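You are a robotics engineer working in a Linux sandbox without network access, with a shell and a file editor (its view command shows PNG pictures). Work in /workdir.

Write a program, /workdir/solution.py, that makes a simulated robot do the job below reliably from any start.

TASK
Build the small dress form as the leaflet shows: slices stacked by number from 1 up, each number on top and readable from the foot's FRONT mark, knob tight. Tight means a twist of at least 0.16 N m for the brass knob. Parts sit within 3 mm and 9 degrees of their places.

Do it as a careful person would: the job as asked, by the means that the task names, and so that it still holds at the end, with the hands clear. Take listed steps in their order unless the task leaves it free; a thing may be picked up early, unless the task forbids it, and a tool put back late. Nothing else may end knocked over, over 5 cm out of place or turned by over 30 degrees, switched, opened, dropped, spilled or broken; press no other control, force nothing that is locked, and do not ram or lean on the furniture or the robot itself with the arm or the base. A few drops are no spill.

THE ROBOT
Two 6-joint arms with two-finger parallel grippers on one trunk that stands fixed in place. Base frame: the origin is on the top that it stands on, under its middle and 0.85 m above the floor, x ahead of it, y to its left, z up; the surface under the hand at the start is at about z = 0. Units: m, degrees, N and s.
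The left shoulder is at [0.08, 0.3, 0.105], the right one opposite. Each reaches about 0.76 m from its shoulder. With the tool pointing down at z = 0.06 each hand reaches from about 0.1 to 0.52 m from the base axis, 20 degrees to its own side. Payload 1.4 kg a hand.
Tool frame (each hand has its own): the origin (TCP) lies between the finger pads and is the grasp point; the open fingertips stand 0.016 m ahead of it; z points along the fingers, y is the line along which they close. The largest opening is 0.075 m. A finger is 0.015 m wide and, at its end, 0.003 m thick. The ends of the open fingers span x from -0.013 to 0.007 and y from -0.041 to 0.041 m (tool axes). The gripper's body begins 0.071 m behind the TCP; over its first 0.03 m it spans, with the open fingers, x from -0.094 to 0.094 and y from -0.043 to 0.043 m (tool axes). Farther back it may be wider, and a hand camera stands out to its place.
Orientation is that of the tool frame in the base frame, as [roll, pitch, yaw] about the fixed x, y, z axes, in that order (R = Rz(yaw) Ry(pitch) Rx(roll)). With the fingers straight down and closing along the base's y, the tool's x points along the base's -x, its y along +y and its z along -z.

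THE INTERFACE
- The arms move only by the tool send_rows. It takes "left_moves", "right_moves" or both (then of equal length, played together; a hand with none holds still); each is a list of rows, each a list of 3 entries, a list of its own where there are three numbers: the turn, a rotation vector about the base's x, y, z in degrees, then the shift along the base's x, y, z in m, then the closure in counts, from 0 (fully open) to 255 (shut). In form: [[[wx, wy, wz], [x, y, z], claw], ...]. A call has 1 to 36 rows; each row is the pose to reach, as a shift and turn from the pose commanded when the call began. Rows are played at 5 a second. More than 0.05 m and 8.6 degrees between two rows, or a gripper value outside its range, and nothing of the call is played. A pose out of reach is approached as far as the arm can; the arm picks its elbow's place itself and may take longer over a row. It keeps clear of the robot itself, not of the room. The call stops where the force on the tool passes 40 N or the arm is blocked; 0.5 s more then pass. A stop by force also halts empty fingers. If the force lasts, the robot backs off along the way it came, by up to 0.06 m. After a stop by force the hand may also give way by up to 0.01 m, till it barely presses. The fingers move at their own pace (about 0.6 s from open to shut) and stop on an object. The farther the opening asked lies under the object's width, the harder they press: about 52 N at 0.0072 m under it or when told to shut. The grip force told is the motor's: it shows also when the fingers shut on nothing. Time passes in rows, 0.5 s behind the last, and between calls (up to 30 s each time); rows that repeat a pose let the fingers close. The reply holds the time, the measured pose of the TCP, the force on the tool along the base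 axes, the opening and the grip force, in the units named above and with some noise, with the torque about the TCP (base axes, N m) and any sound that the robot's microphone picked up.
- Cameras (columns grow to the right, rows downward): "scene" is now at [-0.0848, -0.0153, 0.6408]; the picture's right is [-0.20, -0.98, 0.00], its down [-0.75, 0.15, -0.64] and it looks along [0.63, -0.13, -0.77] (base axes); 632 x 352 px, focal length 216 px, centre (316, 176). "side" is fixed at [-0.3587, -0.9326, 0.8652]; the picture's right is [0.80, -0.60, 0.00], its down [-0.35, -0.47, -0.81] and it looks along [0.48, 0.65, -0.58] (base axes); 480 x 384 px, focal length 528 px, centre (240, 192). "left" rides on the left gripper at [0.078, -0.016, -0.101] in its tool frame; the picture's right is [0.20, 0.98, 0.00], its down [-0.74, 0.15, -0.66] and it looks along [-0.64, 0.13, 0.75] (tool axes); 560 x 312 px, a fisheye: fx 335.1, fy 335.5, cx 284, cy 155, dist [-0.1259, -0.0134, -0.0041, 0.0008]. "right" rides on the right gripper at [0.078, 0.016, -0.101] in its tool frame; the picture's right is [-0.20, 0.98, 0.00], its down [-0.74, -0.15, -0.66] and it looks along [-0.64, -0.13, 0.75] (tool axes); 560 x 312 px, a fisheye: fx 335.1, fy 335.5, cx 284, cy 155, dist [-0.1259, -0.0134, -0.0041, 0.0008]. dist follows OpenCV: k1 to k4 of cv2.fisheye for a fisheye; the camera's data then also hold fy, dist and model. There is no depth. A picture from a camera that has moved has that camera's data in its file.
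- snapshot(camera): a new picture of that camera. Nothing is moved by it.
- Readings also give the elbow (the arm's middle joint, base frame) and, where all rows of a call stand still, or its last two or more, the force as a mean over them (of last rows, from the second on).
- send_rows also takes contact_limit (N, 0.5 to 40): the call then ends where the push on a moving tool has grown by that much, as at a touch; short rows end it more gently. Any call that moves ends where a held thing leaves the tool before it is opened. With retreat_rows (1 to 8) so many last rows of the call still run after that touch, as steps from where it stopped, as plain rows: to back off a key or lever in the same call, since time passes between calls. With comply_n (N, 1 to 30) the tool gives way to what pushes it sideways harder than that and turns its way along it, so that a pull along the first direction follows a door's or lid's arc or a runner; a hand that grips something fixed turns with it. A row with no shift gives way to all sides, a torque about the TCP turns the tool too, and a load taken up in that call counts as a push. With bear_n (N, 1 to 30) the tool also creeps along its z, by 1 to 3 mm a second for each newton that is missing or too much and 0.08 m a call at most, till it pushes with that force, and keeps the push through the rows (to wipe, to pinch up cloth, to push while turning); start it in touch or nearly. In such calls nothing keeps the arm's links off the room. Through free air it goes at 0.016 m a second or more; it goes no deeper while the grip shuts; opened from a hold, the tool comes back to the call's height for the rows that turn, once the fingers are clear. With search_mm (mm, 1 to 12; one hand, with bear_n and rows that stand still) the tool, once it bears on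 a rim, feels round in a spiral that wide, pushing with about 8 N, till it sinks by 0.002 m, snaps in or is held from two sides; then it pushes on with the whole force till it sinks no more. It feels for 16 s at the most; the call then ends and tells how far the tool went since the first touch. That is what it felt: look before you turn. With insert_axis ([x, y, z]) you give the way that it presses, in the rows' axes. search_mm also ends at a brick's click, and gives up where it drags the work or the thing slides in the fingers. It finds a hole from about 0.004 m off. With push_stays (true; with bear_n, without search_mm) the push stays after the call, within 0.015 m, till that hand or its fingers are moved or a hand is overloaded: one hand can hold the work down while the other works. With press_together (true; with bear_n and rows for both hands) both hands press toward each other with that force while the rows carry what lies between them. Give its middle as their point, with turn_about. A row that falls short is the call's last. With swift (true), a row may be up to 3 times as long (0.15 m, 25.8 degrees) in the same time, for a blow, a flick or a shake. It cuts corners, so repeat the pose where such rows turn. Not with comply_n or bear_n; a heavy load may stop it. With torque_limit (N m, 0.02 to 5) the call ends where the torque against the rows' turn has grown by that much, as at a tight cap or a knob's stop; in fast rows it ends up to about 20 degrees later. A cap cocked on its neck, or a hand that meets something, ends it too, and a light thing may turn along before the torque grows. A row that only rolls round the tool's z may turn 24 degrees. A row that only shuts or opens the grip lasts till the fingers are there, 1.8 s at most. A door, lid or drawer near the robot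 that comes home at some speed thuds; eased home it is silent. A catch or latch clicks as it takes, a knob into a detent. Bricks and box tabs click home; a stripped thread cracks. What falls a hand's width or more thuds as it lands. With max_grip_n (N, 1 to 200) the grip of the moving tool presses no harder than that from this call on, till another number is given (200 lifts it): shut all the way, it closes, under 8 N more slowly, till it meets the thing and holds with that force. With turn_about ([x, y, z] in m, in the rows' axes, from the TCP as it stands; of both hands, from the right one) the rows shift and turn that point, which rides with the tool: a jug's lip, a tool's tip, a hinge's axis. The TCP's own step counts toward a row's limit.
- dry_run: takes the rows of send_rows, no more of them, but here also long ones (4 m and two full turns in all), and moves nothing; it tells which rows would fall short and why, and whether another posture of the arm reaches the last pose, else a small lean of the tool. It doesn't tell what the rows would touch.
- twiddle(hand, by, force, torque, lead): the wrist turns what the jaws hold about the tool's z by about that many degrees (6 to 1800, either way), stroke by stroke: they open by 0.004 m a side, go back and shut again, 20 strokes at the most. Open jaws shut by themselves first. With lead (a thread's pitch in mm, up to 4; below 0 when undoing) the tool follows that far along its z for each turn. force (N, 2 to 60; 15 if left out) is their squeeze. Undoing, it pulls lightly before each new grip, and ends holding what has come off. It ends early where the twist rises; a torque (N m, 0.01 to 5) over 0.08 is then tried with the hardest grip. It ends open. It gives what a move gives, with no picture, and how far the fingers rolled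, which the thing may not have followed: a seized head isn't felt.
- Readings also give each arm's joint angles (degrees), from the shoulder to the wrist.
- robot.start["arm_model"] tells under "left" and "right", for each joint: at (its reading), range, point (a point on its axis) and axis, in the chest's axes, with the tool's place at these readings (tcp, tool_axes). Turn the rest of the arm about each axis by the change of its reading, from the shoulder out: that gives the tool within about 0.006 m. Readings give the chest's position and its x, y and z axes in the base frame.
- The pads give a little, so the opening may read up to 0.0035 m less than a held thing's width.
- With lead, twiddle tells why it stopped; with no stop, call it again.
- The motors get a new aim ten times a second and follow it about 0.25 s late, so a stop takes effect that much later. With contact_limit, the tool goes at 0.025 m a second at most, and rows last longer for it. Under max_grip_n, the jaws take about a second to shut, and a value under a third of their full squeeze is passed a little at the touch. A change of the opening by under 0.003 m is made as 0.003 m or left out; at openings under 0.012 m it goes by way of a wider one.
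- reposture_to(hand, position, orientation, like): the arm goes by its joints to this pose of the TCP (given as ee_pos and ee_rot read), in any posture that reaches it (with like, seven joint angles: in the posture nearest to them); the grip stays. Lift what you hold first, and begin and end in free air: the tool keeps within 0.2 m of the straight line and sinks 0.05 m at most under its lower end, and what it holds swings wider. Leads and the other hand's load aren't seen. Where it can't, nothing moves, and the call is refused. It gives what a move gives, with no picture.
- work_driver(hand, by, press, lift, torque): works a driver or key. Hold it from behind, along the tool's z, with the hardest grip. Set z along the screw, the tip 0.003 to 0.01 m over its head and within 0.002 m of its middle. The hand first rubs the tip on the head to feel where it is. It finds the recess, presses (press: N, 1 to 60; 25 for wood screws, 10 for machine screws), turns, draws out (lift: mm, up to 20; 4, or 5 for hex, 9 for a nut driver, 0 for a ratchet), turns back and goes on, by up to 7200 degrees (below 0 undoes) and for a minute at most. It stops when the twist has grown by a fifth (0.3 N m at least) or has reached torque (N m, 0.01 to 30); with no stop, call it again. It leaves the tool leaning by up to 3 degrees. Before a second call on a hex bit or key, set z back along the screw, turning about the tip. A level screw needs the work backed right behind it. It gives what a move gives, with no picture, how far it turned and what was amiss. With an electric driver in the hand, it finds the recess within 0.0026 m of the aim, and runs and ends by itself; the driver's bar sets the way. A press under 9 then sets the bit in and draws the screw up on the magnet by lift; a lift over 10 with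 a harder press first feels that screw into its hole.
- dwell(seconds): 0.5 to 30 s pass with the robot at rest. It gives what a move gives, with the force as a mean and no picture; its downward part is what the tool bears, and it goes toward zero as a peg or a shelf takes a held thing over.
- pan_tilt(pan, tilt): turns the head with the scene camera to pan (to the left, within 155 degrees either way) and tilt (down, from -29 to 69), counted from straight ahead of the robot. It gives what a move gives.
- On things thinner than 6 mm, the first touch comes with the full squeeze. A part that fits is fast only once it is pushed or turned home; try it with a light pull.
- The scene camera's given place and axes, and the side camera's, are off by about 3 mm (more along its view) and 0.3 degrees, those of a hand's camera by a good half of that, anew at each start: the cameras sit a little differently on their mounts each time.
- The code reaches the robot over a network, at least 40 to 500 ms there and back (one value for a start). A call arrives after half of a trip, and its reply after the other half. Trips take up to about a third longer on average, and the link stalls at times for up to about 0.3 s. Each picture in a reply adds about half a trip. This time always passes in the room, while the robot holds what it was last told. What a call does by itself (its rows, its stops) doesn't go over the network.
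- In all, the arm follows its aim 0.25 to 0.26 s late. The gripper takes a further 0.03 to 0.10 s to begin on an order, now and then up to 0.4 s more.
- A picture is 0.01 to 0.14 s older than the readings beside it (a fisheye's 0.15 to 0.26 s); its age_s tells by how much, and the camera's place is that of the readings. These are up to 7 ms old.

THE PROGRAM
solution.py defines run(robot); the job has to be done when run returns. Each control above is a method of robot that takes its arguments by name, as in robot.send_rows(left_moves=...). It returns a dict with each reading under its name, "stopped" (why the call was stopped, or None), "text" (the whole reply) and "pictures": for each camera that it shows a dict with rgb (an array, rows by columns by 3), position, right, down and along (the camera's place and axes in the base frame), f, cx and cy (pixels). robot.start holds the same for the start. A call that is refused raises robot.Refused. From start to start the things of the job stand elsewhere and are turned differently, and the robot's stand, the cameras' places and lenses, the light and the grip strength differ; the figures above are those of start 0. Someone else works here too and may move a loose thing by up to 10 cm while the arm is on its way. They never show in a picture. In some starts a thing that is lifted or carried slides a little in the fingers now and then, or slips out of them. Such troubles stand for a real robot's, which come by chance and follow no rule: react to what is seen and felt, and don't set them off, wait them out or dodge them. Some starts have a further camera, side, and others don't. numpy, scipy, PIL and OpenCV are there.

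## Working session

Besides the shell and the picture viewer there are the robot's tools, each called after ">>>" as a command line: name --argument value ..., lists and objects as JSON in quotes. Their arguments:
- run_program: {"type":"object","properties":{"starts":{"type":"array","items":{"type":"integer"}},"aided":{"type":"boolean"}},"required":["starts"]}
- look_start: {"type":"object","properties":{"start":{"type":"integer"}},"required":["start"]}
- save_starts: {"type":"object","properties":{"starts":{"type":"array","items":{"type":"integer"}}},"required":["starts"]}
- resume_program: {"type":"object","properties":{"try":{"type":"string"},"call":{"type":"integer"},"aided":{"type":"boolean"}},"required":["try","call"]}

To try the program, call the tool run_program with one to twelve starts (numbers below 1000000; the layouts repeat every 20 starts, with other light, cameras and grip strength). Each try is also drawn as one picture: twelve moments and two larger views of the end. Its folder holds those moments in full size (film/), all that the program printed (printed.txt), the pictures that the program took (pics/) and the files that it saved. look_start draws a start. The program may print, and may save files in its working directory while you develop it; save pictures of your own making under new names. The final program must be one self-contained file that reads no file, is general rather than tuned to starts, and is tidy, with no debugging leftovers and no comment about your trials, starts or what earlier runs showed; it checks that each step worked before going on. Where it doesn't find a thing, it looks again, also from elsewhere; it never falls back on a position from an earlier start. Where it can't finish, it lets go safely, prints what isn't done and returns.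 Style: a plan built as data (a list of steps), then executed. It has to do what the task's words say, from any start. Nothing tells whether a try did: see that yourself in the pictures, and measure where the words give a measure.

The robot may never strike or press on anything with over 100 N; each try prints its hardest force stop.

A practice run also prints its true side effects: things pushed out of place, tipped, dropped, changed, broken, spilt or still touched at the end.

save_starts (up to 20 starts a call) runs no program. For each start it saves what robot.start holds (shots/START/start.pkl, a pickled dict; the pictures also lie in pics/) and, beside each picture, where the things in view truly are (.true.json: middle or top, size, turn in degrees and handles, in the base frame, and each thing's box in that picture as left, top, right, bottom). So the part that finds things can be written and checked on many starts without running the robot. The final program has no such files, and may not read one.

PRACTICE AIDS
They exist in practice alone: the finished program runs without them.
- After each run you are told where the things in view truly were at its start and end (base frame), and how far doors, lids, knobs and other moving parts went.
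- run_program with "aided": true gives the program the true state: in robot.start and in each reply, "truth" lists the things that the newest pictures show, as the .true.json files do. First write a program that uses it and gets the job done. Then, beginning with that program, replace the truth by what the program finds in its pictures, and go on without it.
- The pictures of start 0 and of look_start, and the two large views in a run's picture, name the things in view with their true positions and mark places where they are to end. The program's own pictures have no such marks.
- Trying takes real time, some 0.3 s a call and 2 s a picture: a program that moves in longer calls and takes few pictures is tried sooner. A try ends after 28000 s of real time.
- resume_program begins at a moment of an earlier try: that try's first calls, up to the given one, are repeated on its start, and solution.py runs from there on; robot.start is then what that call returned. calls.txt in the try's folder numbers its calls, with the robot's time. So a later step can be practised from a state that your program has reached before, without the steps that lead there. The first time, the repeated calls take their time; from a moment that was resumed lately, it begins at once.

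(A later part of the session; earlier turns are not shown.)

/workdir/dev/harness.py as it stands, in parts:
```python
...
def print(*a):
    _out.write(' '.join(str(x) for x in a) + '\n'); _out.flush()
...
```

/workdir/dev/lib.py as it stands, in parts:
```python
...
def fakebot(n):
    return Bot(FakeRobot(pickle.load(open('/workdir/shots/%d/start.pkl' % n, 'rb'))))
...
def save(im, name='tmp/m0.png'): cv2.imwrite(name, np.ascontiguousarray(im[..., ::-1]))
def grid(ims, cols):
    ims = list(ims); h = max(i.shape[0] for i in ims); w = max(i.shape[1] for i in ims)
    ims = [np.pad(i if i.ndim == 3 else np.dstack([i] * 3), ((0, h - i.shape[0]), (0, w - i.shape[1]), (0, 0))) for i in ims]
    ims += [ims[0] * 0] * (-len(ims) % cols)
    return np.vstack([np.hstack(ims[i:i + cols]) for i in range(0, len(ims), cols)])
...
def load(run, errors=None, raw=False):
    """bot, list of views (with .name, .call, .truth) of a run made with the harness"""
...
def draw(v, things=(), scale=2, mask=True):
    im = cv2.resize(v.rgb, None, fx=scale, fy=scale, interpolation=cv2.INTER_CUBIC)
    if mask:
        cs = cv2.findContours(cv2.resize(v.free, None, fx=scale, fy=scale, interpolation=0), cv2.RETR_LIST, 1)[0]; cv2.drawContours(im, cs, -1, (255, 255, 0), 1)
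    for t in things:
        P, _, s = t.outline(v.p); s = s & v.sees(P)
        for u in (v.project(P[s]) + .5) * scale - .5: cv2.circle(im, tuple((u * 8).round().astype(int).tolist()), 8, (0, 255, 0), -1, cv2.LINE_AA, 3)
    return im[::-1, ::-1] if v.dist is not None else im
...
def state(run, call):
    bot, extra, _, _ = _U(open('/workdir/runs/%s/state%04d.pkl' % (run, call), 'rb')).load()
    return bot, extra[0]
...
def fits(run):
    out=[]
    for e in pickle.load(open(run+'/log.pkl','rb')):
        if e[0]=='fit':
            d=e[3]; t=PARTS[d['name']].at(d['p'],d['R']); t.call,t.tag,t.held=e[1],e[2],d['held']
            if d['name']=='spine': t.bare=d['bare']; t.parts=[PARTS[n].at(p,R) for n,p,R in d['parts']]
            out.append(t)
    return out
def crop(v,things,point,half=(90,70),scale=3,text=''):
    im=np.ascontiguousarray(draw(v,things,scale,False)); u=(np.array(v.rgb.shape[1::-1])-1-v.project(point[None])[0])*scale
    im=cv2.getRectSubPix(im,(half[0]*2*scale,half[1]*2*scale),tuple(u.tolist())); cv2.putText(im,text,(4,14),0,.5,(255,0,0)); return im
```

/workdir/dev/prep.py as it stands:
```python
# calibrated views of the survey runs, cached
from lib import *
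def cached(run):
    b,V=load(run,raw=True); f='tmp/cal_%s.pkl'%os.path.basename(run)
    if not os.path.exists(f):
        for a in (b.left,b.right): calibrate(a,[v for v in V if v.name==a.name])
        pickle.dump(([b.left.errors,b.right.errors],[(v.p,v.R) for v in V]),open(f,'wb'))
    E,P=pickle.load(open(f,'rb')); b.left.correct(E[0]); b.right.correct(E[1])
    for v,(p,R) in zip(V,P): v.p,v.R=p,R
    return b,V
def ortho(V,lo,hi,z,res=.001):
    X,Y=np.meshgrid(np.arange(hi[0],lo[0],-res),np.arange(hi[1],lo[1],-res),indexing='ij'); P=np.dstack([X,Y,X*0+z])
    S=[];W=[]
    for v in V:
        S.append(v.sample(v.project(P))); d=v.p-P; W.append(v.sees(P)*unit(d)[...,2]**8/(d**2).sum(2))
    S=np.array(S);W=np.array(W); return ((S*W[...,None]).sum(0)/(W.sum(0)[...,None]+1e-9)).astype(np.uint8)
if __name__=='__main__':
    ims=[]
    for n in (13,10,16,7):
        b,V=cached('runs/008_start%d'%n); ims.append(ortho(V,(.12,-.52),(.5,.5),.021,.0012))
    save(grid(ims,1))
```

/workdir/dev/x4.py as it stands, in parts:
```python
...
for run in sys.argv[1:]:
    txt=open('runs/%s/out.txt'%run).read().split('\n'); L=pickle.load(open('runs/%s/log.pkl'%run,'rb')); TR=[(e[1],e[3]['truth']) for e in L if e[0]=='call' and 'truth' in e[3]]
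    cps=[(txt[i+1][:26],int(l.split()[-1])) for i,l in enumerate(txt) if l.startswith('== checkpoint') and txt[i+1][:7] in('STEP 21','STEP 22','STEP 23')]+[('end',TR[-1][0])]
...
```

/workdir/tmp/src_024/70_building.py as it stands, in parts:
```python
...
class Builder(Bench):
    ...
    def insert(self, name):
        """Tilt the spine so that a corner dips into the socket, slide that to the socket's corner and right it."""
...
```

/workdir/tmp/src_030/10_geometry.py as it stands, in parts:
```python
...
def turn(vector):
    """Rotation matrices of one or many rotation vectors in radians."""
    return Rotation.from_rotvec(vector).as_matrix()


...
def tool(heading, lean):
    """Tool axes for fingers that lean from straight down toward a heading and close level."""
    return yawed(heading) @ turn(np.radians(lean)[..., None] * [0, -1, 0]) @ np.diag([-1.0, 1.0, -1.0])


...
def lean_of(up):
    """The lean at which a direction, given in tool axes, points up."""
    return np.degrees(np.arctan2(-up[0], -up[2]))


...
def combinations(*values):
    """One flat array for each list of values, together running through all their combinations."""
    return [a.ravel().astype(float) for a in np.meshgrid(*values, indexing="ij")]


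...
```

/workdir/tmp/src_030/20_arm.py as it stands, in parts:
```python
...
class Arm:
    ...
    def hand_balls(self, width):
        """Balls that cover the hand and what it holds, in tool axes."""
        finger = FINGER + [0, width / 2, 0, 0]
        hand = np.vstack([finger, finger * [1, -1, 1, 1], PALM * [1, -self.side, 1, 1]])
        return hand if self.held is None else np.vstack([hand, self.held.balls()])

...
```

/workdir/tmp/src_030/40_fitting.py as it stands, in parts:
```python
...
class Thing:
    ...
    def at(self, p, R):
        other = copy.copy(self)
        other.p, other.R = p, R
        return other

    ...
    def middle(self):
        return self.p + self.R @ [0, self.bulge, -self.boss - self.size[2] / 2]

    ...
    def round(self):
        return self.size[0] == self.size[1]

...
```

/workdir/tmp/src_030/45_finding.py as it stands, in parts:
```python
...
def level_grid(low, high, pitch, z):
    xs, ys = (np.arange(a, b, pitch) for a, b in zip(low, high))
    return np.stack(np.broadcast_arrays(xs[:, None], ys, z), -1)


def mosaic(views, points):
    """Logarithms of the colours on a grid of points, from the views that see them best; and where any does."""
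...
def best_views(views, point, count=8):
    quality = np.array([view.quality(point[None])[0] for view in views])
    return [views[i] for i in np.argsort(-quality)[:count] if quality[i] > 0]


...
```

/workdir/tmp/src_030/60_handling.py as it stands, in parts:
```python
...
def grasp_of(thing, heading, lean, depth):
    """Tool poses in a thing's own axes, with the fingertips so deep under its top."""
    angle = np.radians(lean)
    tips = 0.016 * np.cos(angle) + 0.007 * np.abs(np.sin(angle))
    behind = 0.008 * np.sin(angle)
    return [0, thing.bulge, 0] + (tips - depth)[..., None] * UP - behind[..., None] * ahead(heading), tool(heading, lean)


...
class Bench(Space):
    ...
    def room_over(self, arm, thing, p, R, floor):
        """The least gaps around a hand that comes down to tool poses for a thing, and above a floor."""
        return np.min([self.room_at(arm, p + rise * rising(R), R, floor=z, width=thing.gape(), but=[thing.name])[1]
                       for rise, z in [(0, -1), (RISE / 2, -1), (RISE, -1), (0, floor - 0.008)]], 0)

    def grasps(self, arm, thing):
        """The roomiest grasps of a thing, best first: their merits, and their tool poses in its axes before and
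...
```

```bash
cd /workdir; cat dev/lib.py; cat dev/u4.py dev/w3.py dev/a4.py; cat dev/harness.py; cat dev/build.sh
```

```text
# loads the program's sources for offline work
import pickle, glob, sys, json, os
import numpy as np
np.set_printoptions(precision=2, suppress=True, linewidth=220)
for _f in sorted(glob.glob('/workdir/%s/*.py' % os.environ.get('SRC', 'src'))):
    exec(compile(open(_f).read(), _f, 'exec'), globals())
class FakeRobot:
    def __init__(s, start): s.start = start
def fakebot(n):
    return Bot(FakeRobot(pickle.load(open('/workdir/shots/%d/start.pkl' % n, 'rb'))))
def plot(x, y, xl, yl, size=(560, 260), hl=(), title='', colour=(0, 0, 200), im=None):
    if im is None: im = np.full((size[1], size[0], 3), 255, np.uint8)
    u = lambda a: ((np.asarray(a, float) - xl[0]) / (xl[1] - xl[0]) * size[0]).astype(int)
    v = lambda a: ((yl[1] - np.asarray(a, float)) / (yl[1] - yl[0]) * size[1]).astype(int)
    for z in hl: cv2.line(im, (0, int(v(z))), (size[0], int(v(z))), (255, 0, 0), 1)
    for a, b in zip(u(x), v(y)): cv2.circle(im, (int(a), int(b)), 1, colour, -1)
    cv2.putText(im, title, (4, 14), 0, .45, (0, 0, 0)); cv2.rectangle(im, (0, 0), (size[0] - 1, size[1] - 1), (0, 0, 0))
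    return im
def save(im, name='tmp/m0.png'): cv2.imwrite(name, np.ascontiguousarray(im[..., ::-1]))
def grid(ims, cols):
    ims = list(ims); h = max(i.shape[0] for i in ims); w = max(i.shape[1] for i in ims)
    ims = [np.pad(i if i.ndim == 3 else np.dstack([i] * 3), ((0, h - i.shape[0]), (0, w - i.shape[1]), (0, 0))) for i in ims]
    ims += [ims[0] * 0] * (-len(ims) % cols)
    return np.vstack([np.hstack(ims[i:i + cols]) for i in range(0, len(ims), cols)])
from PIL import Image
def load(run, errors=None, raw=False):
    """bot, list of views (with .name, .call, .truth) of a run made with the harness"""
    L = pickle.load(open(run + '/log.pkl', 'rb')); b = Bot(FakeRobot(L[0][1]))
    fs = sorted([f for f in glob.glob(run + '/pics/*.png') if not os.path.basename(f).startswith('000') and 'scene' not in f], key=lambda f: int(os.path.basename(f).split('_')[0]))
    fs = [f for f in fs if 'side' not in f]; fs = fs[len(fs) - sum(e[0] == 'view' for e in L):]
    V = []; tr = L[0][1].get('truth')
    for e in L[1:]:
        if e[0] == 'call': tr = e[3].get('truth', tr)
        if e[0] == 'view':
            f = fs[len(V)]; assert e[2] in f
            a = getattr(b, e[2]); a.correct((e[3]['errors'] if len(e[3]['errors']) > 12 and not raw else ERROR_MEAN) if errors is None else errors[e[2]])
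            v = View(dict(L[0][1]['pictures'][e[2]], rgb=np.array(Image.open(f).convert('RGB'))))
            a.placed(v, e[3]['links'], e[3]['width']); v.name, v.call, v.truth, v.width, v.file = e[2], e[1], tr, e[3]['width'], f
            V.append(v)
    return b, V
def draw(v, things=(), scale=2, mask=True):
    im = cv2.resize(v.rgb, None, fx=scale, fy=scale, interpolation=cv2.INTER_CUBIC)
    if mask:
        cs = cv2.findContours(cv2.resize(v.free, None, fx=scale, fy=scale, interpolation=0), cv2.RETR_LIST, 1)[0]; cv2.drawContours(im, cs, -1, (255, 255, 0), 1)
    for t in things:
        P, _, s = t.outline(v.p); s = s & v.sees(P)
        for u in (v.project(P[s]) + .5) * scale - .5: cv2.circle(im, tuple((u * 8).round().astype(int).tolist()), 8, (0, 255, 0), -1, cv2.LINE_AA, 3)
    return im[::-1, ::-1] if v.dist is not None else im
def note(*a,**k): print(*a)
class _U(pickle.Unpickler):
    def persistent_load(self, n): return globals()[n]
def state(run, call):
    bot, extra, _, _ = _U(open('/workdir/runs/%s/state%04d.pkl' % (run, call), 'rb')).load()
    return bot, extra[0]
PARTS={t.name:t for t in STACK+[KNOB,FOOT,SPINE]}
def fits(run):
    out=[]
    for e in pickle.load(open(run+'/log.pkl','rb')):
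        if e[0]=='fit':
            d=e[3]; t=PARTS[d['name']].at(d['p'],d['R']); t.call,t.tag,t.held=e[1],e[2],d['held']
            if d['name']=='spine': t.bare=d['bare']; t.parts=[PARTS[n].at(p,R) for n,p,R in d['parts']]
            out.append(t)
    return out
def crop(v,things,point,half=(90,70),scale=3,text=''):
    im=np.ascontiguousarray(draw(v,things,scale,False)); u=(np.array(v.rgb.shape[1::-1])-1-v.project(point[None])[0])*scale
    im=cv2.getRectSubPix(im,(half[0]*2*scale,half[1]*2*scale),tuple(u.tolist())); cv2.putText(im,text,(4,14),0,.5,(255,0,0)); return im
# truth of chosen things per call: run first last index...
from lib import *
run,a,b=sys.argv[1],int(sys.argv[2]),int(sys.argv[3]); idx=[int(x) for x in sys.argv[4:]]
for e in pickle.load(open('runs/%s/log.pkl'%run,'rb')):
    if e[0]=='call' and a<=e[1]<=b:
        r=e[3]; print(e[1],e[2][:4],r.get('time'),'L',np.round(np.array(r.get('left_ee_pos',[0]))*1e3).astype(int),'R',np.round(np.array(r.get('right_ee_pos',[0]))*1e3).astype(int),'w',r.get('left_gripper_width'),r.get('right_gripper_width'),[(np.round(np.array(r['truth'][i]['centre'])*1e3).astype(int).tolist(),r['truth'][i]['yaw'],r['truth'][i]['tilt']) for i in idx if 'truth' in r and len(r['truth'])>i], r.get('heard',''))
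# full pictures with fits: run call...
from lib import *
run=sys.argv[1]; b,V=load('runs/'+run); F=fits('runs/'+run); ims=[]
for c in map(int,sys.argv[2:]):
    v=[v for v in V if v.call<=c][-1]; im=np.ascontiguousarray(draw(v,[t for t in F if t.call==c],1,False)); cv2.putText(im,'%s #%d'%(v.name,v.call),(4,14),0,.5,(255,0,0)); ims.append(im)
save(grid(ims,3))
from lib import *
run=sys.argv[1]; b,V=load('runs/'+run); a,z,i=map(int,sys.argv[2:5]); ims=[]
for v in V:
    if a<=v.call<=z:
        c=np.array(v.truth[i]['centre']); im=np.ascontiguousarray(draw(v,[],1,True)); u=np.array(v.rgb.shape[1::-1])-1-v.project(c[None])[0]
        cv2.circle(im,tuple(u.astype(int).tolist()),4,(255,0,0),1); cv2.putText(im,'%s #%d q %.2f'%(v.name,v.call,v.quality(c[None])[0]),(4,14),0,.5,(255,0,0)); ims.append(im)
save(grid(ims,3))


# ---- development harness (not part of the final program)
import pickle, time, traceback, os
np.set_printoptions(precision=2, suppress=True, linewidth=220)
_out = open('out.txt', 'w'); LOG = []; TRUTH = {}; COUNT = [0]
_print = print
def print(*a):
    _out.write(' '.join(str(x) for x in a) + '\n'); _out.flush()
_call = Bot.call
def _logged(self, control, **kw):
    r = _call(self, control, **kw); COUNT[0] += 1
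    if 'truth' in r: TRUTH['now'] = r['truth']
    if r.get('stopped'): print('   !! stop', COUNT[0], r['stopped'])
    for k in r:
        if k not in TRUTH['keys'] and k not in ('taken', 'truth') and 'joints allow' not in k and 'mean force' not in k: print('   !! note', COUNT[0], k, ':', str(r[k])[:200])
    LOG.append(('call', COUNT[0], control, {k: v for k, v in r.items() if k not in ('pictures', 'text')}))
    if control == 'snapshot' and kw['camera'] in ('scene', 'side'):
        LOG.append(('fixed', COUNT[0], kw['camera'], {k: v for k, v in r['pictures'][kw['camera']].items() if k != 'rgb'}))
    return r
Bot.call = _logged
_look = Arm.look
def _looked(self, *a, **k):
    v = _look(self, *a, **k)
    LOG.append(('view', COUNT[0], self.name, dict(links=v.joints, width=self.width(), errors=self.errors.copy())))
    return v
Arm.look = _looked
def state(arm, tag=''):
    r = arm.bot.reading; p, R = arm.pose(); pa, Ra = arm.true.forward(arm.aim)
    print(tag, '#%d' % COUNT[0], 't', r['time'], arm.name, 'at', p * 1e3, 'err', (p - pa) * 1e3, np.degrees(rotvec(R @ Ra.T)), 'F', r[arm.name + '_force'], r[arm.name + '_moment'], 'w', r[arm.name + '_gripper_width'], r[arm.name + '_grasp_force'])
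def truth(i, tag='', quiet=False):
    t = TRUTH['now'][i]
    if not quiet: print('   truth', tag, t['name'], t['centre'], t['yaw'], t['tilt'])
    return np.array(t['centre']), t['yaw']
class _P(pickle.Pickler):
    def persistent_id(self, o):
        if isinstance(o, type) and globals().get(o.__name__) is o and o.__module__ == __name__: return o.__name__
class _U(pickle.Unpickler):
    def persistent_load(self, n): return globals()[n]
_follow = Arm.follow
def _followed(self, aims, settle=False, **k):
    _follow(self, aims, settle, **k)
    if settle: LOG.append(('settle', COUNT[0], self.name, dict(aim=self.aim, command=self.command, motors=self.motors(), joints=self.joints(), load=self.load)))
Arm.follow = _followed
def checkpoint(bot, extra=None):
    robot, bot.robot = bot.robot, None
    with open('state%04d.pkl' % COUNT[0], 'wb') as f: _P(f).dump((bot, extra, COUNT[0], LOG[0]))
    bot.robot = robot
    print('== checkpoint', COUNT[0])
def restore(robot, run, call):
    bot, extra, COUNT[0], LOG[0] = _U(open('/workdir/runs/%s/state%04d.pkl' % (run, call), 'rb')).load()
    TRUTH['keys'] = set(LOG[0][1])
    bot.robot = robot
    return bot, extra
def guarded(f):
    def run(robot):
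        TRUTH['now'] = robot.start.get('truth'); TRUTH['keys'] = set(robot.start)
        LOG.append(('start', {k: v for k, v in robot.start.items()}))
        try: f(robot)
        except Exception: print(traceback.format_exc())
        finally: pickle.dump(LOG, open('log.pkl', 'wb'))
    return run
CAL = {13: ([0,-0.22,0.31,3.5,-0.72,-4.53,-0.96,1.18,0.02,0.12,-0.21,0.01,17.8,-1.46,-6.51,0.1,-1.09], [0.01,0.5,-0.36,0.38,0.87,-0.13,-1.05,-0.33,-1.19,-0.04,-0.19,0.01,2.06,2.73,-2.28,0.1,-1.1]),
       10: ([0.01,0.37,-0.65,-1.56,1.43,0.68,1.78,-1.34,-3.52,0.11,-0.22,0.04,-7.27,-3.44,-2.74,0.1,-1.1], [0.01,0.36,-0.17,0.19,2.02,0.81,0.35,2.07,-4.16,0.04,-0.19,-0.07,1.99,5.3,-2.24,0.1,-1.1])}
def calibrated(robot):
    b = Bot(robot); n = 13 if robot.start['truth'][0]['yaw'] == -84 else 10
    for a, e in zip((b.left, b.right), CAL[n]): a.correct(np.array(e, float))
    return b
NAMES = ['foot', 'spine', 'column', 'hem'] + ['slice %d' % i for i in range(1, 13)]
def note(*a, thing=None, held=None):
    print('#%d' % COUNT[0], *a)
    t = thing if thing is not None else held
    if t is not None: LOG.append(('fit', COUNT[0], a[0], dict(name=t.name, p=t.p, R=t.R, held=held is not None, bare=getattr(t, 'bare', 0), parts=[(x.name, x.p, x.R) for x in getattr(t, 'parts', ())])))
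#!/bin/sh
# build.sh [run call]
cd /workdir
{ cat src/*.py dev/harness.py; if [ -n "$1" ]; then echo "RESUME = ('$1', $2)"; else echo "RESUME = None"; fi; cat dev/${3:-e17}.py; } > solution.py
python -m pyflakes solution.py 2>/dev/null; python -c "import ast;ast.parse(open('solution.py').read())"
```

```bash
cd /workdir; for s in 306 308 318; do echo "=== $s"; grep -v checkpoint runs/030_start$s/out.txt | grep -v "lying\|    trim\|    lower\|STEP\|TROUBLE" | awk '/DROP/{f=1} f' | cut -c1-140 | tail -32; done
```

```text
=== 306
#345 relook hem 0.95 [185.64  48.59  18.53] 128.2 by [0.18 0.02 0.2 ]
   !! note 346 stops so far : 3, the hardest at 45 N
   !! note 347 stops so far : 3, the hardest at 45 N
   !! note 348 stops so far : 3, the hardest at 45 N
   !! note 349 stops so far : 3, the hardest at 45 N
   !! note 350 stops so far : 3, the hardest at 45 N
#350 at hem [-0.28  3.16  3.95]
stack hem: the fingers did not get around the hem
   !! note 352 stops so far : 3, the hardest at 45 N
   !! note 353 stops so far : 3, the hardest at 45 N
   !! note 354 stops so far : 3, the hardest at 45 N
   !! note 355 stops so far : 3, the hardest at 45 N
   !! note 356 stops so far : 3, the hardest at 45 N
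   !! note 357 stops so far : 3, the hardest at 45 N
#358 relook knob 0.66 [149.37  29.23  21.01] -0.0 by [-0.29 -0.25  0.24]
#358 carry hem left merit 0.0 heading -30 lean 37 roll -26 to yaw 91
   !! note 359 stops so far : 3, the hardest at 45 N
   !! note 360 stops so far : 3, the hardest at 45 N
#361 relook hem 0.94 [185.53  48.95  17.93] 128.1 by [-0.11  0.36 -0.6 ]
   !! note 362 stops so far : 3, the hardest at 45 N
   !! note 363 stops so far : 3, the hardest at 45 N
   !! note 364 stops so far : 3, the hardest at 45 N
   !! note 365 stops so far : 3, the hardest at 45 N
   !! stop 366 stopped in row 5 (left hand): the force on the tool passed its limit at 44 N (the readings are from after the stop); the comm
   !! note 366 stops so far : 4, the hardest at 45 N
   !! note 366 stopped in row 5 (left hand) : the force on the tool passed its limit at 44 N (the readings are from after the stop); the com
stack hem: the left arm was stopped
   !! note 368 stops so far : 4, the hardest at 45 N
   !! note 369 stops so far : 4, the hardest at 45 N
   !! note 370 stops so far : 4, the hardest at 45 N
   !! note 371 stops so far : 4, the hardest at 45 N
GAVE UP hem
=== 308
#251 found {'slice 4': 0.86, 'knob': 0.68}
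#255 relook knob 0.88 [150.57  27.39  22.79] -0.0 by [-0.07 -0.23  0.28]
#256 carry slice 4 left merit -13.5 heading -104 lean -0 roll 0 to yaw -91
#259 relook slice 4 0.95 [200.47  44.36  10.91] -105.7 by [-0.51 -1.42 -0.81]
#262 at slice 4 [-2.71  1.22 15.67]
stack slice 4: the fingers did not get around the slice 4
#270 relook knob 0.89 [150.68  27.51  21.93] -0.0 by [ 0.11  0.13 -0.86]
#271 carry slice 4 left merit -14.4 heading -106 lean 33 roll 0 to yaw -91
#274 relook slice 4 0.85 [200.71  44.38  10.71] -105.7 by [ 0.24  0.02 -0.2 ]
#277 at slice 4 [ 3.65 -3.92 15.81]
stack slice 4: the fingers did not get around the slice 4
#285 relook knob 0.86 [150.96  27.52  22.18] -0.0 by [0.28 0.01 0.25]
#286 carry slice 4 right merit -14.6 heading 74 lean 33 roll -0 to yaw -91
#289 relook slice 4 0.95 [201.91  47.1   12.15] -104.6 by [1.2  2.72 1.44]
#292 at slice 4 [ 1.89  5.28 14.43]
stack slice 4: the fingers did not get around the slice 4
#300 relook knob 0.89 [149.94  27.29  22.51] -0.0 by [-1.02 -0.23  0.33]
#301 carry slice 4 left merit -13.3 heading -105 lean 42 roll 0 to yaw -91
#304 relook slice 4 0.95 [201.1   44.15  10.93] -105.5 by [-0.81 -2.96 -1.22]
#307 at slice 4 [ 6.22 -7.28 14.86]
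stack slice 4: the fingers did not get around the slice 4
#315 relook knob 0.86 [150.39  28.5   22.28] -0.0 by [ 0.45  1.21 -0.23]
#316 carry slice 4 right merit -14.5 heading 74 lean 42 roll -0 to yaw -91
#319 relook slice 4 0.97 [201.21  46.15  12.  ] -104.4 by [0.11 2.01 1.07]
#322 at slice 4 [ 3.3   8.23 14.26]
stack slice 4: the fingers did not get around the slice 4
#330 relook knob 0.85 [150.9   27.64  22.1 ] -0.0 by [ 0.51 -0.86 -0.18]
#331 carry slice 4 right merit -13.5 heading 76 lean 15 roll -0 to yaw -91
#334 relook slice 4 0.97 [201.16  45.73  12.29] -104.7 by [-0.04 -0.43  0.29]
#337 at slice 4 [-2.23 -1.07 15.08]
stack slice 4: the fingers did not get around the slice 4
GAVE UP slice 4
=== 318
#585 found {'slice 13': 0.81, 'slice 9': 0.75, 'slice 8': 0.72, 'slice 3': 0.72, 'slice 1': 0.69, 'knob': 0.67}
#586 stand up knob -0.0012008986950108502 58.00000000000001
#589 relook knob 0.20 [289.23  40.53  16.33] -83.6 by [-4.9   3.9   0.35]
#603 found {}
#617 found {'slice 10': 0.83, 'slice 8': 0.83}
#630 found {'slice 4': 0.74, 'slice 8': 0.7}
#644 found {'slice 11': 0.68}
#657 found {'slice 11': 0.89, 'knob': 0.66}
#659 stand up knob -0.013152639047820922 88.0
#662 relook knob 0.35 [151.04   5.48  12.7 ] -157.8 by [-0.25 -3.22 -4.75]
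#675 found {}
#688 found {'slice 4': 0.83, 'slice 8': 0.66}
#702 found {'slice 11': 1.0}
#716 found {'slice 8': 0.97, 'slice 10': 0.83, 'knob': 0.52, 'neck': 0.51, 'cap': 0.51}
#720 relook knob 0.51 [411.65  23.2   23.56] 19.7 by [ 0.43 -1.27 -0.7 ]
#733 found {}
#746 found {'knob': 0.77, 'slice 10': 0.74, 'slice 9': 0.7, 'slice 8': 0.65}
#747 stand up knob 0.0011160357763166245 -88.0
#750 relook knob 0.22 [491.2 276.8  20.3] -106.3 by [-0.52 -0.78 -0.12]
#763 found {'slice 3': 0.98, 'slice 13': 0.95, 'slice 10': 0.91}
#776 found {'slice 1': 0.77, 'knob': 0.74, 'slice 13': 0.71, 'slice 3': 0.7}
#777 stand up knob -0.06887985525501836 -88.0
stack slice 9: no way to take hold of the knob
#780 stand up knob -0.06887985525501836 -88.0
stack slice 9: no way to take hold of the knob
#783 stand up knob -0.06887985525501836 -88.0
stack slice 9: no way to take hold of the knob
#786 stand up knob -0.06887985525501836 -88.0
stack slice 9: no way to take hold of the knob
#789 stand up knob -0.06887985525501836 -88.0
stack slice 9: no way to take hold of the knob
GAVE UP slice 9
```

```bash
cd /workdir; python - <<'E'
import sys; sys.path.insert(0,'dev')
from lib import *
ims=[]
for run,calls in (('030_start315',[373,376]),('030_start306',[278,281]),('030_start308',[255,259]),('030_start301',[723]),('030_start318',[720]),('030_start303',[897])):
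    b,V=load('runs/'+run); F=fits('runs/'+run)
    for c in calls:
        v=[v for v in V if v.call<=c][-1]; im=np.ascontiguousarray(draw(v,[t for t in F if t.call==c],1,False)); cv2.putText(im,'%s %s #%d'%(run[-3:],v.name,v.call),(4,14),0,.5,(255,0,0)); ims.append(im)
save(grid(ims,3))
E
```

```text
(no output)
```

View /workdir/tmp/m0.png

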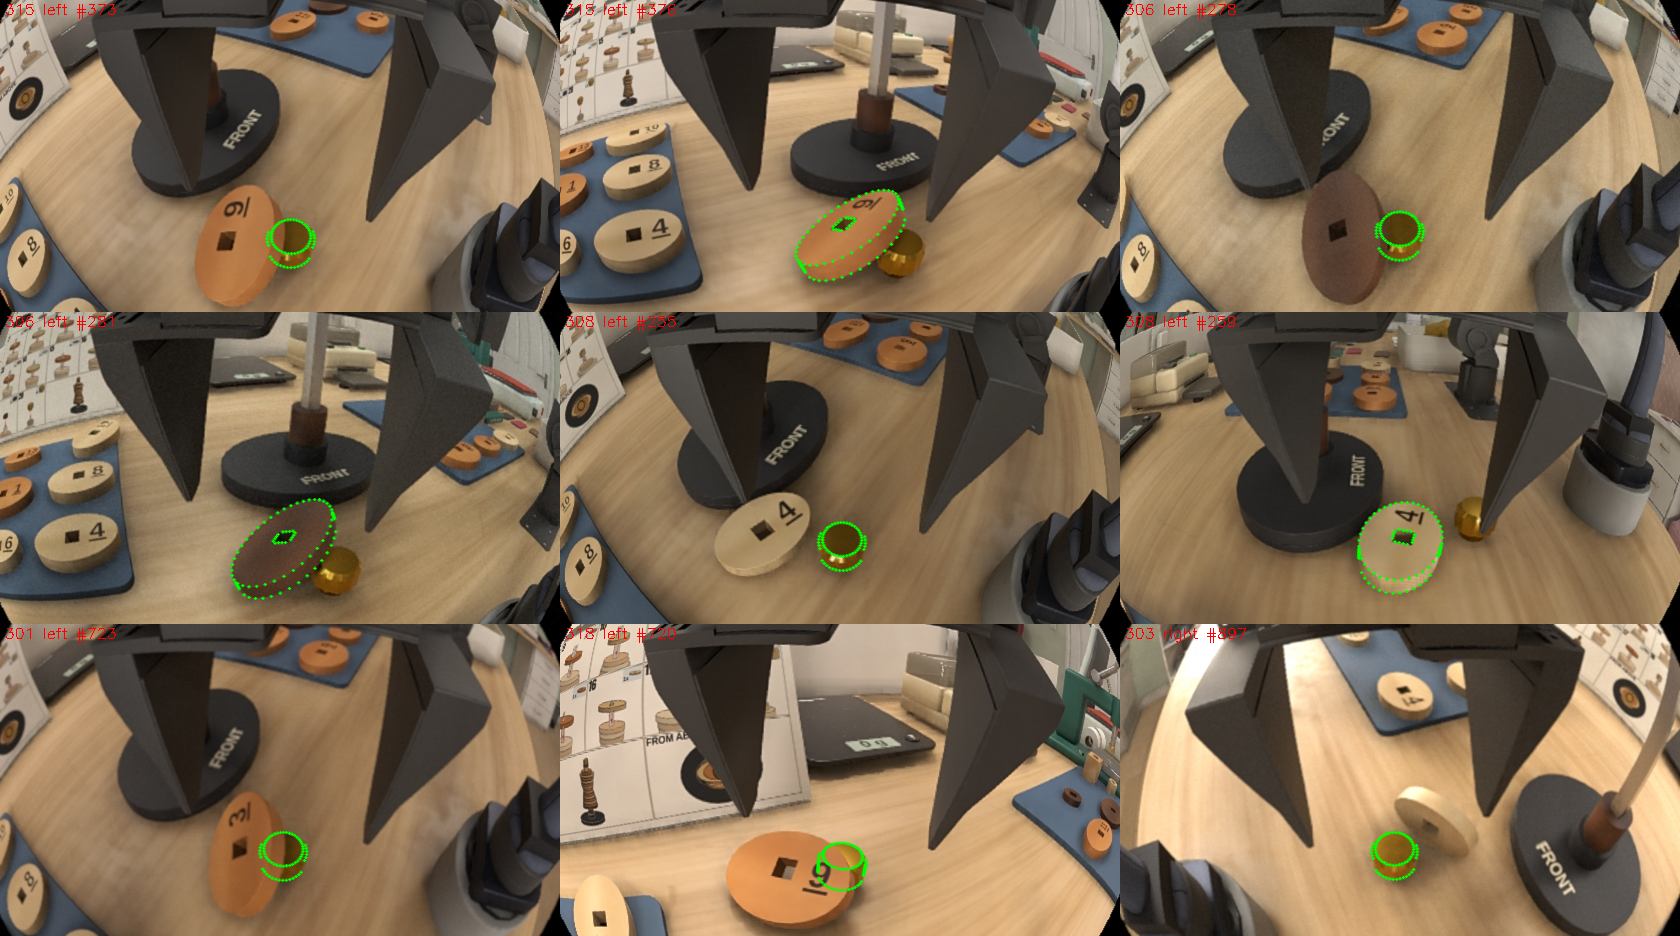

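```bash
cd /workdir; grep -H "!! stop" runs/0[12]*/out.txt runs/030*/out.txt | grep -i "left the\|slip\|leaves\|lost" | cut -c1-230 | head -50
```

```text
runs/024_start104/out.txt:   !! stop 301 stopped in row 6 (right hand): the held thing left the tool; the commanded pose is now the measured one
runs/024_start107/out.txt:   !! stop 150 stopped in row 7 (right hand): the held thing left the tool; the commanded pose is now the measured one
runs/025_start126/out.txt:   !! stop 926 stopped in row 12 (left hand): the held thing left the tool; the commanded pose is now the measured one
runs/025_start127/out.txt:   !! stop 1381 stopped in row 6 (left hand): the held thing left the tool; the commanded pose is now the measured one
runs/025_start131/out.txt:   !! stop 160 stopped in row 6 (right hand): the held thing left the tool; the commanded pose is now the measured one
runs/025_start134/out.txt:   !! stop 1069 stopped in row 14 (right hand): the held thing left the tool; the commanded pose is now the measured one
runs/027_start122/out.txt:   !! stop 159 stopped in row 7 (right hand): the held thing left the tool; the commanded pose is now the measured one
runs/027_start149/out.txt:   !! stop 513 stopped in row 5 (left hand): the held thing left the tool; the commanded pose is now the measured one
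runs/029_start203/out.txt:   !! stop 422 stopped in row 6 (right hand): the held thing left the tool; the commanded pose is now the measured one
runs/029_start218/out.txt:   !! stop 1122 stopped in row 5 (right hand): the held thing left the tool; the commanded pose is now the measured one
runs/030_start304/out.txt:   !! stop 183 stopped in row 8 (right hand): the held thing left the tool; the commanded pose is now the measured one
```

```bash
cd /workdir; for x in 024_start104:301 024_start107:150 025_start126:926 025_start127:1381 025_start131:160 025_start134:1069 027_start122:159 027_start149:513 029_start203:422 029_start218:1122 030_start304:183; do r=${x%:*}; c=${x#*:}; echo "== $x"; grep -v "checkpoint\|lying\|    trim\|    lower\|STEP\|TROUBLE\|!! note" runs/$r/out.txt | grep -B2 -A7 "!! stop $c " | cut -c1-150; done
```

```text
== 024_start104:301
#299 at slice 1 [-0.59 -0.57 -0.13]
#300 grip slice 1 0.0568 [-2.53  0.41  6.9 ]
   !! stop 301 stopped in row 6 (right hand): the held thing left the tool; the commanded pose is now the measured one
#318 found {'neck': 0.7}
#332 found {'neck': 0.79, 'cap': 0.75}
#345 found {'slice 2': 0.95, 'slice 5': 0.73}
#359 found {'slice 11': 0.82}
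#373 found {'slice 9': 0.75, 'slice 11': 0.73}
#388 found {'slice 8': 0.95, 'slice 10': 0.84}
#402 found {'slice 8': 0.97, 'slice 1': 0.89, 'slice 4': 0.75}
== 024_start107:150
#148 at knob [-0.09  0.29  2.13]
#149 grip knob 0.0285 [0.65 0.05 2.31]
   !! stop 150 stopped in row 7 (right hand): the held thing left the tool; the commanded pose is now the measured one
#166 found {'neck': 0.87, 'cap': 0.87, 'hem': 0.83, 'knob': 0.76}
#166 carry knob right merit 8.0 heading 76 lean 0 roll -0 to yaw 0
#169 relook knob 0.77 [ 408.05 -376.05   32.56] 1.1 by [0.38 0.4  0.34]
#172 at knob [1.43 0.19 2.63]
#173 grip knob 0.0288 [0.96 1.07 2.75]
#176 gauge knob 0.88 [-0.21 -0.33  1.25] [ 0.28 -1.52  0.01]
#180 put knob [-0.83  0.09  1.52]
== 025_start126:926
#923 at slice 13 [0.05 0.36 0.12]
#924 grip slice 13 0.0325 [-0.27 -1.05  6.12]
   !! stop 926 stopped in row 12 (left hand): the held thing left the tool; the commanded pose is now the measured one
#932 seated? slice 13 0.46 [3.85 0.36 2.35]
#946 found {'knob': 0.73}
#960 found {'knob': 0.72}
#973 found {'slice 13': 0.78}
#977 relook knob 0.82 [149.39  32.46  25.33] -0.6 by [-0.32 -1.01 -0.54]
#977 carry slice 13 left merit 8.0 heading -107 lean 0 roll 1 to yaw -89
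#980 relook slice 13 0.80 [418.97  62.64  10.92] -107.1 by [-1.45 -1.98  0.67]
== 025_start127:1381
#1379 at slice 12 [-0.31  1.05  0.84]
#1380 grip slice 12 0.0407 [-1.06 -0.8   6.83]
   !! stop 1381 stopped in row 6 (left hand): the held thing left the tool; the commanded pose is now the measured one
#1387 seated? slice 12 0.43 [ 4.   -1.81 -0.04]
#1401 found {'slice 12': 0.87}
#1405 relook knob 0.84 [148.99  31.69  21.94] 5.7 by [-0.86  1.65 -0.78]
#1405 carry slice 12 left merit 8.0 heading -85 lean 0 roll 0 to yaw -87
#1408 relook slice 12 1.00 [233.67 375.74  21.01] -85.4 by [ 1.01 -0.02  0.08]
#1411 at slice 12 [0.82 0.35 0.73]
#1412 grip slice 12 0.0407 [-0.28 -1.86  6.72]
== 025_start131:160
#158 at knob [ 0.72 -0.94  0.36]
#159 grip knob 0.0288 [-0.54  1.08  0.36]
   !! stop 160 stopped in row 6 (right hand): the held thing left the tool; the commanded pose is now the measured one
#177 found {'neck': 0.84, 'hem': 0.76, 'cap': 0.76, 'slice 11': 0.69, 'knob': 0.57}
#177 carry knob right merit 8.0 heading 52 lean -0 roll 0 to yaw 0
#180 relook knob 0.83 [ 392.29 -355.98   30.46] -8.2 by [ 0.58  0.98 -0.9 ]
#184 at knob [ 0.31  0.42 -0.09]
#185 grip knob 0.0288 [ 0.36  0.36 -0.1 ]
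#192 put knob [0.   0.24 1.27]
#196 relook knob 0.78 [149.27  29.05  24.59] -0.0 by [-0.74 -1.19  1.09]
== 025_start134:1069
#1066 at cap [-1.5  -0.06 -2.39]
#1067 grip cap 0.0315 [-0.72 -1.28  6.7 ]
   !! stop 1069 stopped in row 14 (right hand): the held thing left the tool; the commanded pose is now the measured one
#1075 seated? cap 0.57 [-4.48  4.28  3.66]
#1088 found {'cap': 0.76, 'slice 13': 0.54}
#1091 relook knob 0.75 [149.17  30.8   24.75] 0.0 by [-0.88  1.69 -0.54]
#1091 carry cap right merit 8.0 heading -59 lean 0 roll -0 to yaw -89
#1095 relook cap 0.93 [407.65 -72.5    8.02] 167.5 by [ 0.52 -0.81 -1.16]
#1099 at cap [-1.02 -0.28 -0.06]
#1100 grip cap 0.0315 [-0.63  0.98  8.93]
== 027_start122:159
#157 at knob [-0.25 -0.21  0.64]
#158 grip knob 0.0284 [0.3  0.3  0.66]
   !! stop 159 stopped in row 7 (right hand): the held thing left the tool; the commanded pose is now the measured one
#176 found {'neck': 0.83, 'cap': 0.81, 'hem': 0.79, 'slice 11': 0.77, 'knob': 0.76}
#176 carry knob right merit 8.0 heading -120 lean -0 roll 0 to yaw 75
#180 relook knob 0.92 [ 410.82 -357.12   31.97] -0.0 by [-0.27 -0.25 -1.98]
#184 at knob [-0.08  0.39  0.55]
#185 grip knob 0.0287 [-0.18 -0.02  0.54]
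#193 put knob [ 0.83 -0.19 -0.79]
#197 relook knob 0.75 [148.41  30.05  23.57] 75.0 by [-2.41  0.24  0.07]
== 027_start149:513
#511 at knob [ 0.5  -0.62  0.89]
#512 grip knob 0.0284 [-7.61  0.06  8.45]
   !! stop 513 stopped in row 5 (left hand): the held thing left the tool; the commanded pose is now the measured one
GAVE UP
DONE 1423.9
== 029_start203:422
#419 at slice 2 [0.74 0.28 0.87]
#420 grip slice 2 0.0546 [-1.35  2.5   6.76]
   !! stop 422 stopped in row 6 (right hand): the held thing left the tool; the commanded pose is now the measured one
stack slice 2: the right arm was stopped
#429 seated? slice 2 0.49 [-2.52 -2.12  1.17]
#443 found {'column': 0.52}
#457 found {'slice 4': 0.85, 'slice 8': 0.84, 'knob': 0.6}
#471 found {'slice 11': 1.0, 'slice 9': 0.91}
#485 found {'slice 8': 0.79, 'slice 10': 0.57}
#499 found {'slice 11': 0.78, 'slice 1': 0.55}
== 029_start218:1122
#1120 at knob [ 0.56 -0.45  0.03]
#1121 grip knob 0.0283 [-5.29  0.38  4.31]
   !! stop 1122 stopped in row 5 (right hand): the held thing left the tool; the commanded pose is now the measured one
set_knob: the right arm was stopped
#1142 found {'knob': 0.72}
#1143 carry knob left merit 8.0 heading -172 lean 0 roll -0 to yaw 0
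#1146 relook knob 0.92 [149.91  41.66  23.56] -11.8 by [ 0.13 -0.73 -0.14]
#1149 at knob [-0.2   1.14  0.71]
#1150 grip knob 0.0283 [-0.07  0.94  0.72]
#1156 put knob [ 0.62 -0.01 -0.07]
== 030_start304:183
#180 at column [0.2  0.23 1.14]
#181 grip column 0.0307 [-0.33  0.17  1.14]
   !! stop 183 stopped in row 8 (right hand): the held thing left the tool; the commanded pose is now the measured one
stack column: the right arm was stopped
#189 seated? column 0.48 [8.62 0.47 1.65]
#202 found {'column': 0.88, 'neck': 0.54}
#203 stand up column -0.03917580824066482 88.0
stack column: no way to take hold of the column
#206 stand up column -0.03917580824066482 88.0
stack column: no way to take hold of the column
```

```bash
cd /workdir; cat > dev/b1.py <<'E'
from lib import *
b=fakebot(0); arm=b.right
for lean in (-60,-50,-45,-40,-35,-28,0,30,42,45,48,52,55,58,62):
    print(lean,[round(-np.min(h[:,:3]@tool(0.0,float(lean))[2]-h[:,3])*1e3,1) for h in (arm.hand_balls(.03),arm.hand_balls(.05))])
L=pickle.load(open('runs/030_start303/log.pkl','rb'))
for e in L[::-1]:
    if e[0]=='call' and 'truth' in e[3]:
        print([(t['name'],t['centre'],t['yaw'],t['tilt'],t.get('size')) for t in e[3]['truth'] if t['centre'][0]<.2 and abs(t['centre'][1])<.1]); break
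E
python dev/b1.py; ls runs/030_start304/state* runs/030_start313/state* runs/030_start315/state* runs/030_start308/state* runs/030_start306/state*| xargs -n20 echo | sed 's#runs/030_start##g'; cat dev/a8.py; cat dev/fake.py
```

```text
-60 [np.float64(51.0), np.float64(51.0)]
-50 [np.float64(34.9), np.float64(34.9)]
-45 [np.float64(26.6), np.float64(26.6)]
-40 [np.float64(18.2), np.float64(18.2)]
-35 [np.float64(16.2), np.float64(16.2)]
-28 [np.float64(16.3), np.float64(16.3)]
0 [np.float64(16.0), np.float64(16.0)]
30 [np.float64(15.2), np.float64(15.2)]
42 [np.float64(14.1), np.float64(14.1)]
45 [np.float64(13.8), np.float64(13.8)]
48 [np.float64(13.4), np.float64(13.4)]
52 [np.float64(18.4), np.float64(18.4)]
55 [np.float64(25.8), np.float64(25.8)]
58 [np.float64(33.3), np.float64(33.3)]
62 [np.float64(43.1), np.float64(43.1)]
[('plywood slice', [0.176, 0.033, 0.021], -63.0, 90, [0.062, 0.042, 0.012])]
304/state0058.pkl 304/state0116.pkl 304/state0154.pkl 304/state0184.pkl 304/state0204.pkl 304/state0207.pkl 304/state0210.pkl 304/state0213.pkl 304/state0216.pkl 304/state0219.pkl 306/state0058.pkl 306/state0116.pkl 306/state0153.pkl 306/state0223.pkl 306/state0254.pkl 306/state0287.pkl 306/state0303.pkl 306/state0319.pkl 306/state0335.pkl 306/state0351.pkl
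306/state0367.pkl 308/state0058.pkl 308/state0116.pkl 308/state0153.pkl 308/state0216.pkl 308/state0232.pkl 308/state0263.pkl 308/state0278.pkl 308/state0293.pkl 308/state0308.pkl 308/state0323.pkl 308/state0338.pkl 313/state0058.pkl 313/state0116.pkl 313/state0153.pkl 313/state0163.pkl 313/state0186.pkl 313/state0191.pkl 313/state0194.pkl 313/state0197.pkl
313/state0200.pkl 313/state0203.pkl 315/state0058.pkl 315/state0116.pkl 315/state0186.pkl 315/state0272.pkl 315/state0286.pkl 315/state0333.pkl 315/state0366.pkl 315/state0382.pkl 315/state0398.pkl 315/state0414.pkl 315/state0430.pkl
# recovery of the leaning slice from the logged state, planning only
import fake
from fake import *
b,B=lib.state('029_start203',427); V=[v for v in lib.load('runs/029_start203')[1] if 431<=v.call<=443]
B.remember(V,[.06,-.1],[.3,.15],'slice 2'); t=B.things['slice 2']; print(t.p,t.tilt(),t.support,B.things['knob'].p)
patch(); lib.note=lambda *a,**k: print('   ',*a) if a[0] in ('carry','lay flat','stuck') else None
for a in b.arms: print(a.name,B.grasps(a,t)[0][:3]*1e3)
def fs(s,n): raise SystemExit
Bench.search=fs
t0=time.time()
try: B.lay_out('slice 2')
finally: print(time.time()-t0)
# kinematic dry run of the plan on surveyed layouts
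import prep, lib, time, traceback
from prep import *
def things_of(run):
    f='tmp/things_%s.pkl'%run
    b,V=cached('runs/'+run)
    if not os.path.exists(f):
        F=recognise([v for v in V if v.name=='left'],*SIDES['left']); F.update(recognise([v for v in V if v.name=='right'],*SIDES['right']))
        pickle.dump({k:(t.p,t.R) for k,t in F.items()},open(f,'wb'))
    D=pickle.load(open(f,'rb')); T={t.name:t.at(*D[t.name]) for t in [FOOT,KNOB]+STACK if t.name in D}
    tr=V[-1].truth[1]; T['spine']=SPINE.at(np.r_[tr['centre'][:2],.261],yawed(tr['yaw'])); T['block']=BLOCK.at(np.r_[tr['centre'][:2],.048],yawed(tr['yaw']))
    if 'column' not in T:
        R=turn(np.radians([0,26,0]))@yawed(25.); T['column']=STACK[0].at(V[-1].truth[2]['centre']+.015*R[:,2],R)
    return b,T
ROWS=[0]; LOW=[1]
def send(self,commands,**k): self.command=commands[-1]; ROWS[0]+=len(commands)+4; return True
def grip(self,width,rows=3,**k):
    ROWS[0]+=7; self._w=width if width else self._want-.001; return self._w
def ffit(thing,views,spread,reaches=()):
    t=thing.changed(np.zeros(6)); t.support=.9; return t
_g=Bench.grip
def bgrip(self,arm,t): arm._want=t.size[1]; _g(self,arm,t)
def flower(s,pose,levels,lag):
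    l=0 if levels[0]==-.004 else levels[-1]+(.01 if lag>.01 else .002); s.move(*pose(l)); return l
N=[0]
_res=Builder.resists
def resists(s,*a): s.hand._want=.029; N[0]+=1; return _res(s,*a)
_follow=Arm.follow
def follow(s,aims,settle=False,**k):
    if k and N[0]>=28: _follow(s,aims[:5]); s.bot.reading['stopped']='torque'; raise Trouble('x')
    _follow(s,aims,settle)
FLIP=set(os.environ.get('FLIP','').split(','))
def lettering(t,v):
    return 0. if t.name in FLIP else .1
_shed=Bench.shed
def shed(s,arm,lean):
    t=arm.held; t0=time.time(); _shed(s,arm,lean); FLIP.discard(t.name); print('   shed took',time.time()-t0)
    if t.name!='spine': s.things[t.name]=lib.PARTS[t.name].at(s.lost[t.name]+.02*UP,yawed(33.))
def fsearch(s,n):
    t=s.things[n]; s.things[n]=lib.PARTS[n].at(t.p,t.R)
def patch():
    Bench.search=fsearch
    Arm.send=send; Arm.grip=grip; Arm.joints=lambda s:s.aim; Arm.width=lambda s:getattr(s,'_w',.075); Bench.grip=bgrip; Builder.resists=resists; Arm.follow=follow; Bench.shed=shed
    lib.fit=ffit; lib.locate=lambda t,v,s,*a,**k:ffit(t,v,s); Arm.lower=flower; Arm.look=lambda s:(lambda v:(setattr(v,'p',s.camera(s.aim,s.errors)[0]),v)[1])(copy.copy(s.eye)); lib.readable=lambda t,v:t; lib.lettering=lettering
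    lib.note=lambda *a,**k: print('   ',*a) if a[0] in SHOW and (a[0]!='carry' or not os.environ.get('Q') or float(a[3].split()[1])<2) else None
SHOW=('strokes','lay flat',"pull out","stand up",'carry','stuck','steady','shed')
if __name__=='__main__':
    L=[(run,)+things_of(run) for run in sys.argv[1:]]; patch()
    for run,b,T0,off in [(run,b,T,off) for run,b,T in L for off in os.environ.get('FOOT','0,0,0').split()]:
        b=copy.deepcopy(b); T=copy.deepcopy(T0); dx,dy,dw=map(float,off.split(',')); T['foot']=T['foot'].at(T['foot'].p+[dx/1e3,dy/1e3,0],yawed(dw)@T['foot'].R); print('foot',off,T['foot'].p*1e3)
        B=Builder(b); B.things=T; B.unknown=[]; t=time.time(); ROWS[0]=0; N[0]=0; print(run); FLIP.update(os.environ.get('FLIP','').split(','))
        try:
            for step in PLAN[2:]: getattr(B,step[0])(*step[1:])
        except Exception: print(step,traceback.format_exc()[-420:])
        print('  cpu',time.time()-t,'sim',ROWS[0]/5)
```

```bash
cd /workdir; cat > dev/b2.py <<'E'
from lib import *
for run,c,name in (('030_start304',204,'column'),('030_start313',203,'knob')):
    b,B=state(run,c); t=B.things[name]; print(run,t.middle()*1e3,'axis',t.R[:,2],t.support,'block',B.things['block'].p*1e3)
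    for arm in b.arms:
        m,(p,R),_=B.grasps(arm,t); print(arm.name,m[:6]*1e3,[round(lean_of(r[2])) for r in R[:6]])
    for arm in b.arms:
      for flip in (np.eye(3),turn([np.pi,0,0])):
        u=t.at(t.middle()+t.R@flip[:,2]*t.size[2]/2,t.R@flip)
        for lean in (48,58,72,88,-48,-58,-72):
            h,l,d=combinations(np.arange(0,360,10),[lean],[.016,.011]); at,ax=grasp_of(u,h,l,d); P,R=u.p+at@u.R.T,u.R@ax
            m=B.room_over(arm,u,P,R,0.002); print(arm.name,int(flip[2,2]),lean,'%.1f'%(m.max()*1e3),end=' | ')
        print()
E
python dev/b2.py
```

```text
030_start304 [456.08  49.27  18.75] axis [ 0.99  0.15 -0.01] 0.8777292576419214 block [ 388.67 -427.36   48.  ]
left [-39.18 -45.96 -51.39 -53.12 -59.76 -61.12] [88, 88, 88, 88, 88, 88]
right [ -52.34  -58.79  -63.95 -106.26 -111.23 -111.44] [88, 88, 88, 88, 88, 88]
left 1 48 -1000.0 | left 1 58 -1000.0 | left 1 72 -108.2 | left 1 88 -31.2 | left 1 -48 -1000.0 | left 1 -58 -1000.0 | left 1 -72 -1000.0 | 
left -1 48 -30.7 | left -1 58 -28.2 | left -1 72 -1000.0 | left -1 88 -1000.0 | left -1 -48 14.7 | left -1 -58 16.5 | left -1 -72 10.6 | 
right 1 48 -1000.0 | right 1 58 -1000.0 | right 1 72 -1000.0 | right 1 88 -44.3 | right 1 -48 -1000.0 | right 1 -58 -1000.0 | right 1 -72 -1000.0 | 
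right -1 48 -34.0 | right -1 58 -28.0 | right -1 72 -29.0 | right -1 88 -1000.0 | right -1 -48 1.9 | right -1 -58 5.0 | right -1 -72 7.2 | 
030_start313 [ 414.25 -364.75   22.08] axis [1.   0.09 0.02] 0.8048780487804879 block [ 389.2  -426.82   48.  ]
left [-37.74 -38.66 -39.67 -39.84 -41.3  -42.87] [-72, -72, -72, -72, -72, -72]
right [-33.85 -34.58 -35.94 -37.58 -37.97 -38.08] [88, 88, 88, 88, 88, 88]
left 1 48 -1000.0 | left 1 58 -1000.0 | left 1 72 -1000.0 | left 1 88 -1000.0 | left 1 -48 -1000.0 | left 1 -58 -1000.0 | left 1 -72 -32.4 | 
left -1 48 -41.8 | left -1 58 -40.6 | left -1 72 -34.1 | left -1 88 -39.5 | left -1 -48 -24.6 | left -1 -58 -34.4 | left -1 -72 -42.0 | 
right 1 48 -1000.0 | right 1 58 -1000.0 | right 1 72 -1000.0 | right 1 88 -20.9 | right 1 -48 -1000.0 | right 1 -58 -1000.0 | right 1 -72 -1000.0 | 
right -1 48 -1000.0 | right -1 58 -1000.0 | right -1 72 -1000.0 | right -1 88 -1000.0 | right -1 -48 7.9 | right -1 -58 8.9 | right -1 -72 9.3 | 
```

```bash
cd /workdir; cat > dev/b3.py <<'E'
from lib import *
import re
ims=[]
for s in (301,304,307,313,316,317,318,303):
    run='030_start%d'%s; b,V=load('runs/'+run); txt=open('runs/%s/out.txt'%run).read().splitlines(); seen=[]
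    for i,l in enumerate(txt):
        m=re.match(r"#(\d+) lying \[\('(0\.\d+|1\.00)', array\(\[(.*?)\]",l)
        if not m or float(m[2])<.56: continue
        c=int(m[1]); p=np.array([float(x) for x in m[3].split(',')])/1e3
        if any(np.linalg.norm(p-q)<.015 for q in seen): continue
        seen.append(p); vs=[v for v in V if v.call<=c][-6:]; near=best_views(vs,p,5)
        if not near: continue
        col=mosaic(near,level_grid(p[:2]-.008,p[:2]+.008,.002,p[2]))[0].mean((0,1))
        im=crop(near[0],[],p,(45,35),2,'%d#%d %s'%(s,c,m[2])); cv2.putText(im,'rb%.2f br%.2f v%.1f'%(col[0]-col[2],col@[-.5,1.5,-1],col.mean()),(2,134),0,.42,(255,255,0)); cv2.putText(im,'%d %d %d'%tuple(p*1e3),(2,118),0,.42,(255,255,0)); ims.append(im)
print(len(ims)); save(grid(ims,9))
E
python dev/b3.py
```

```text
37
```

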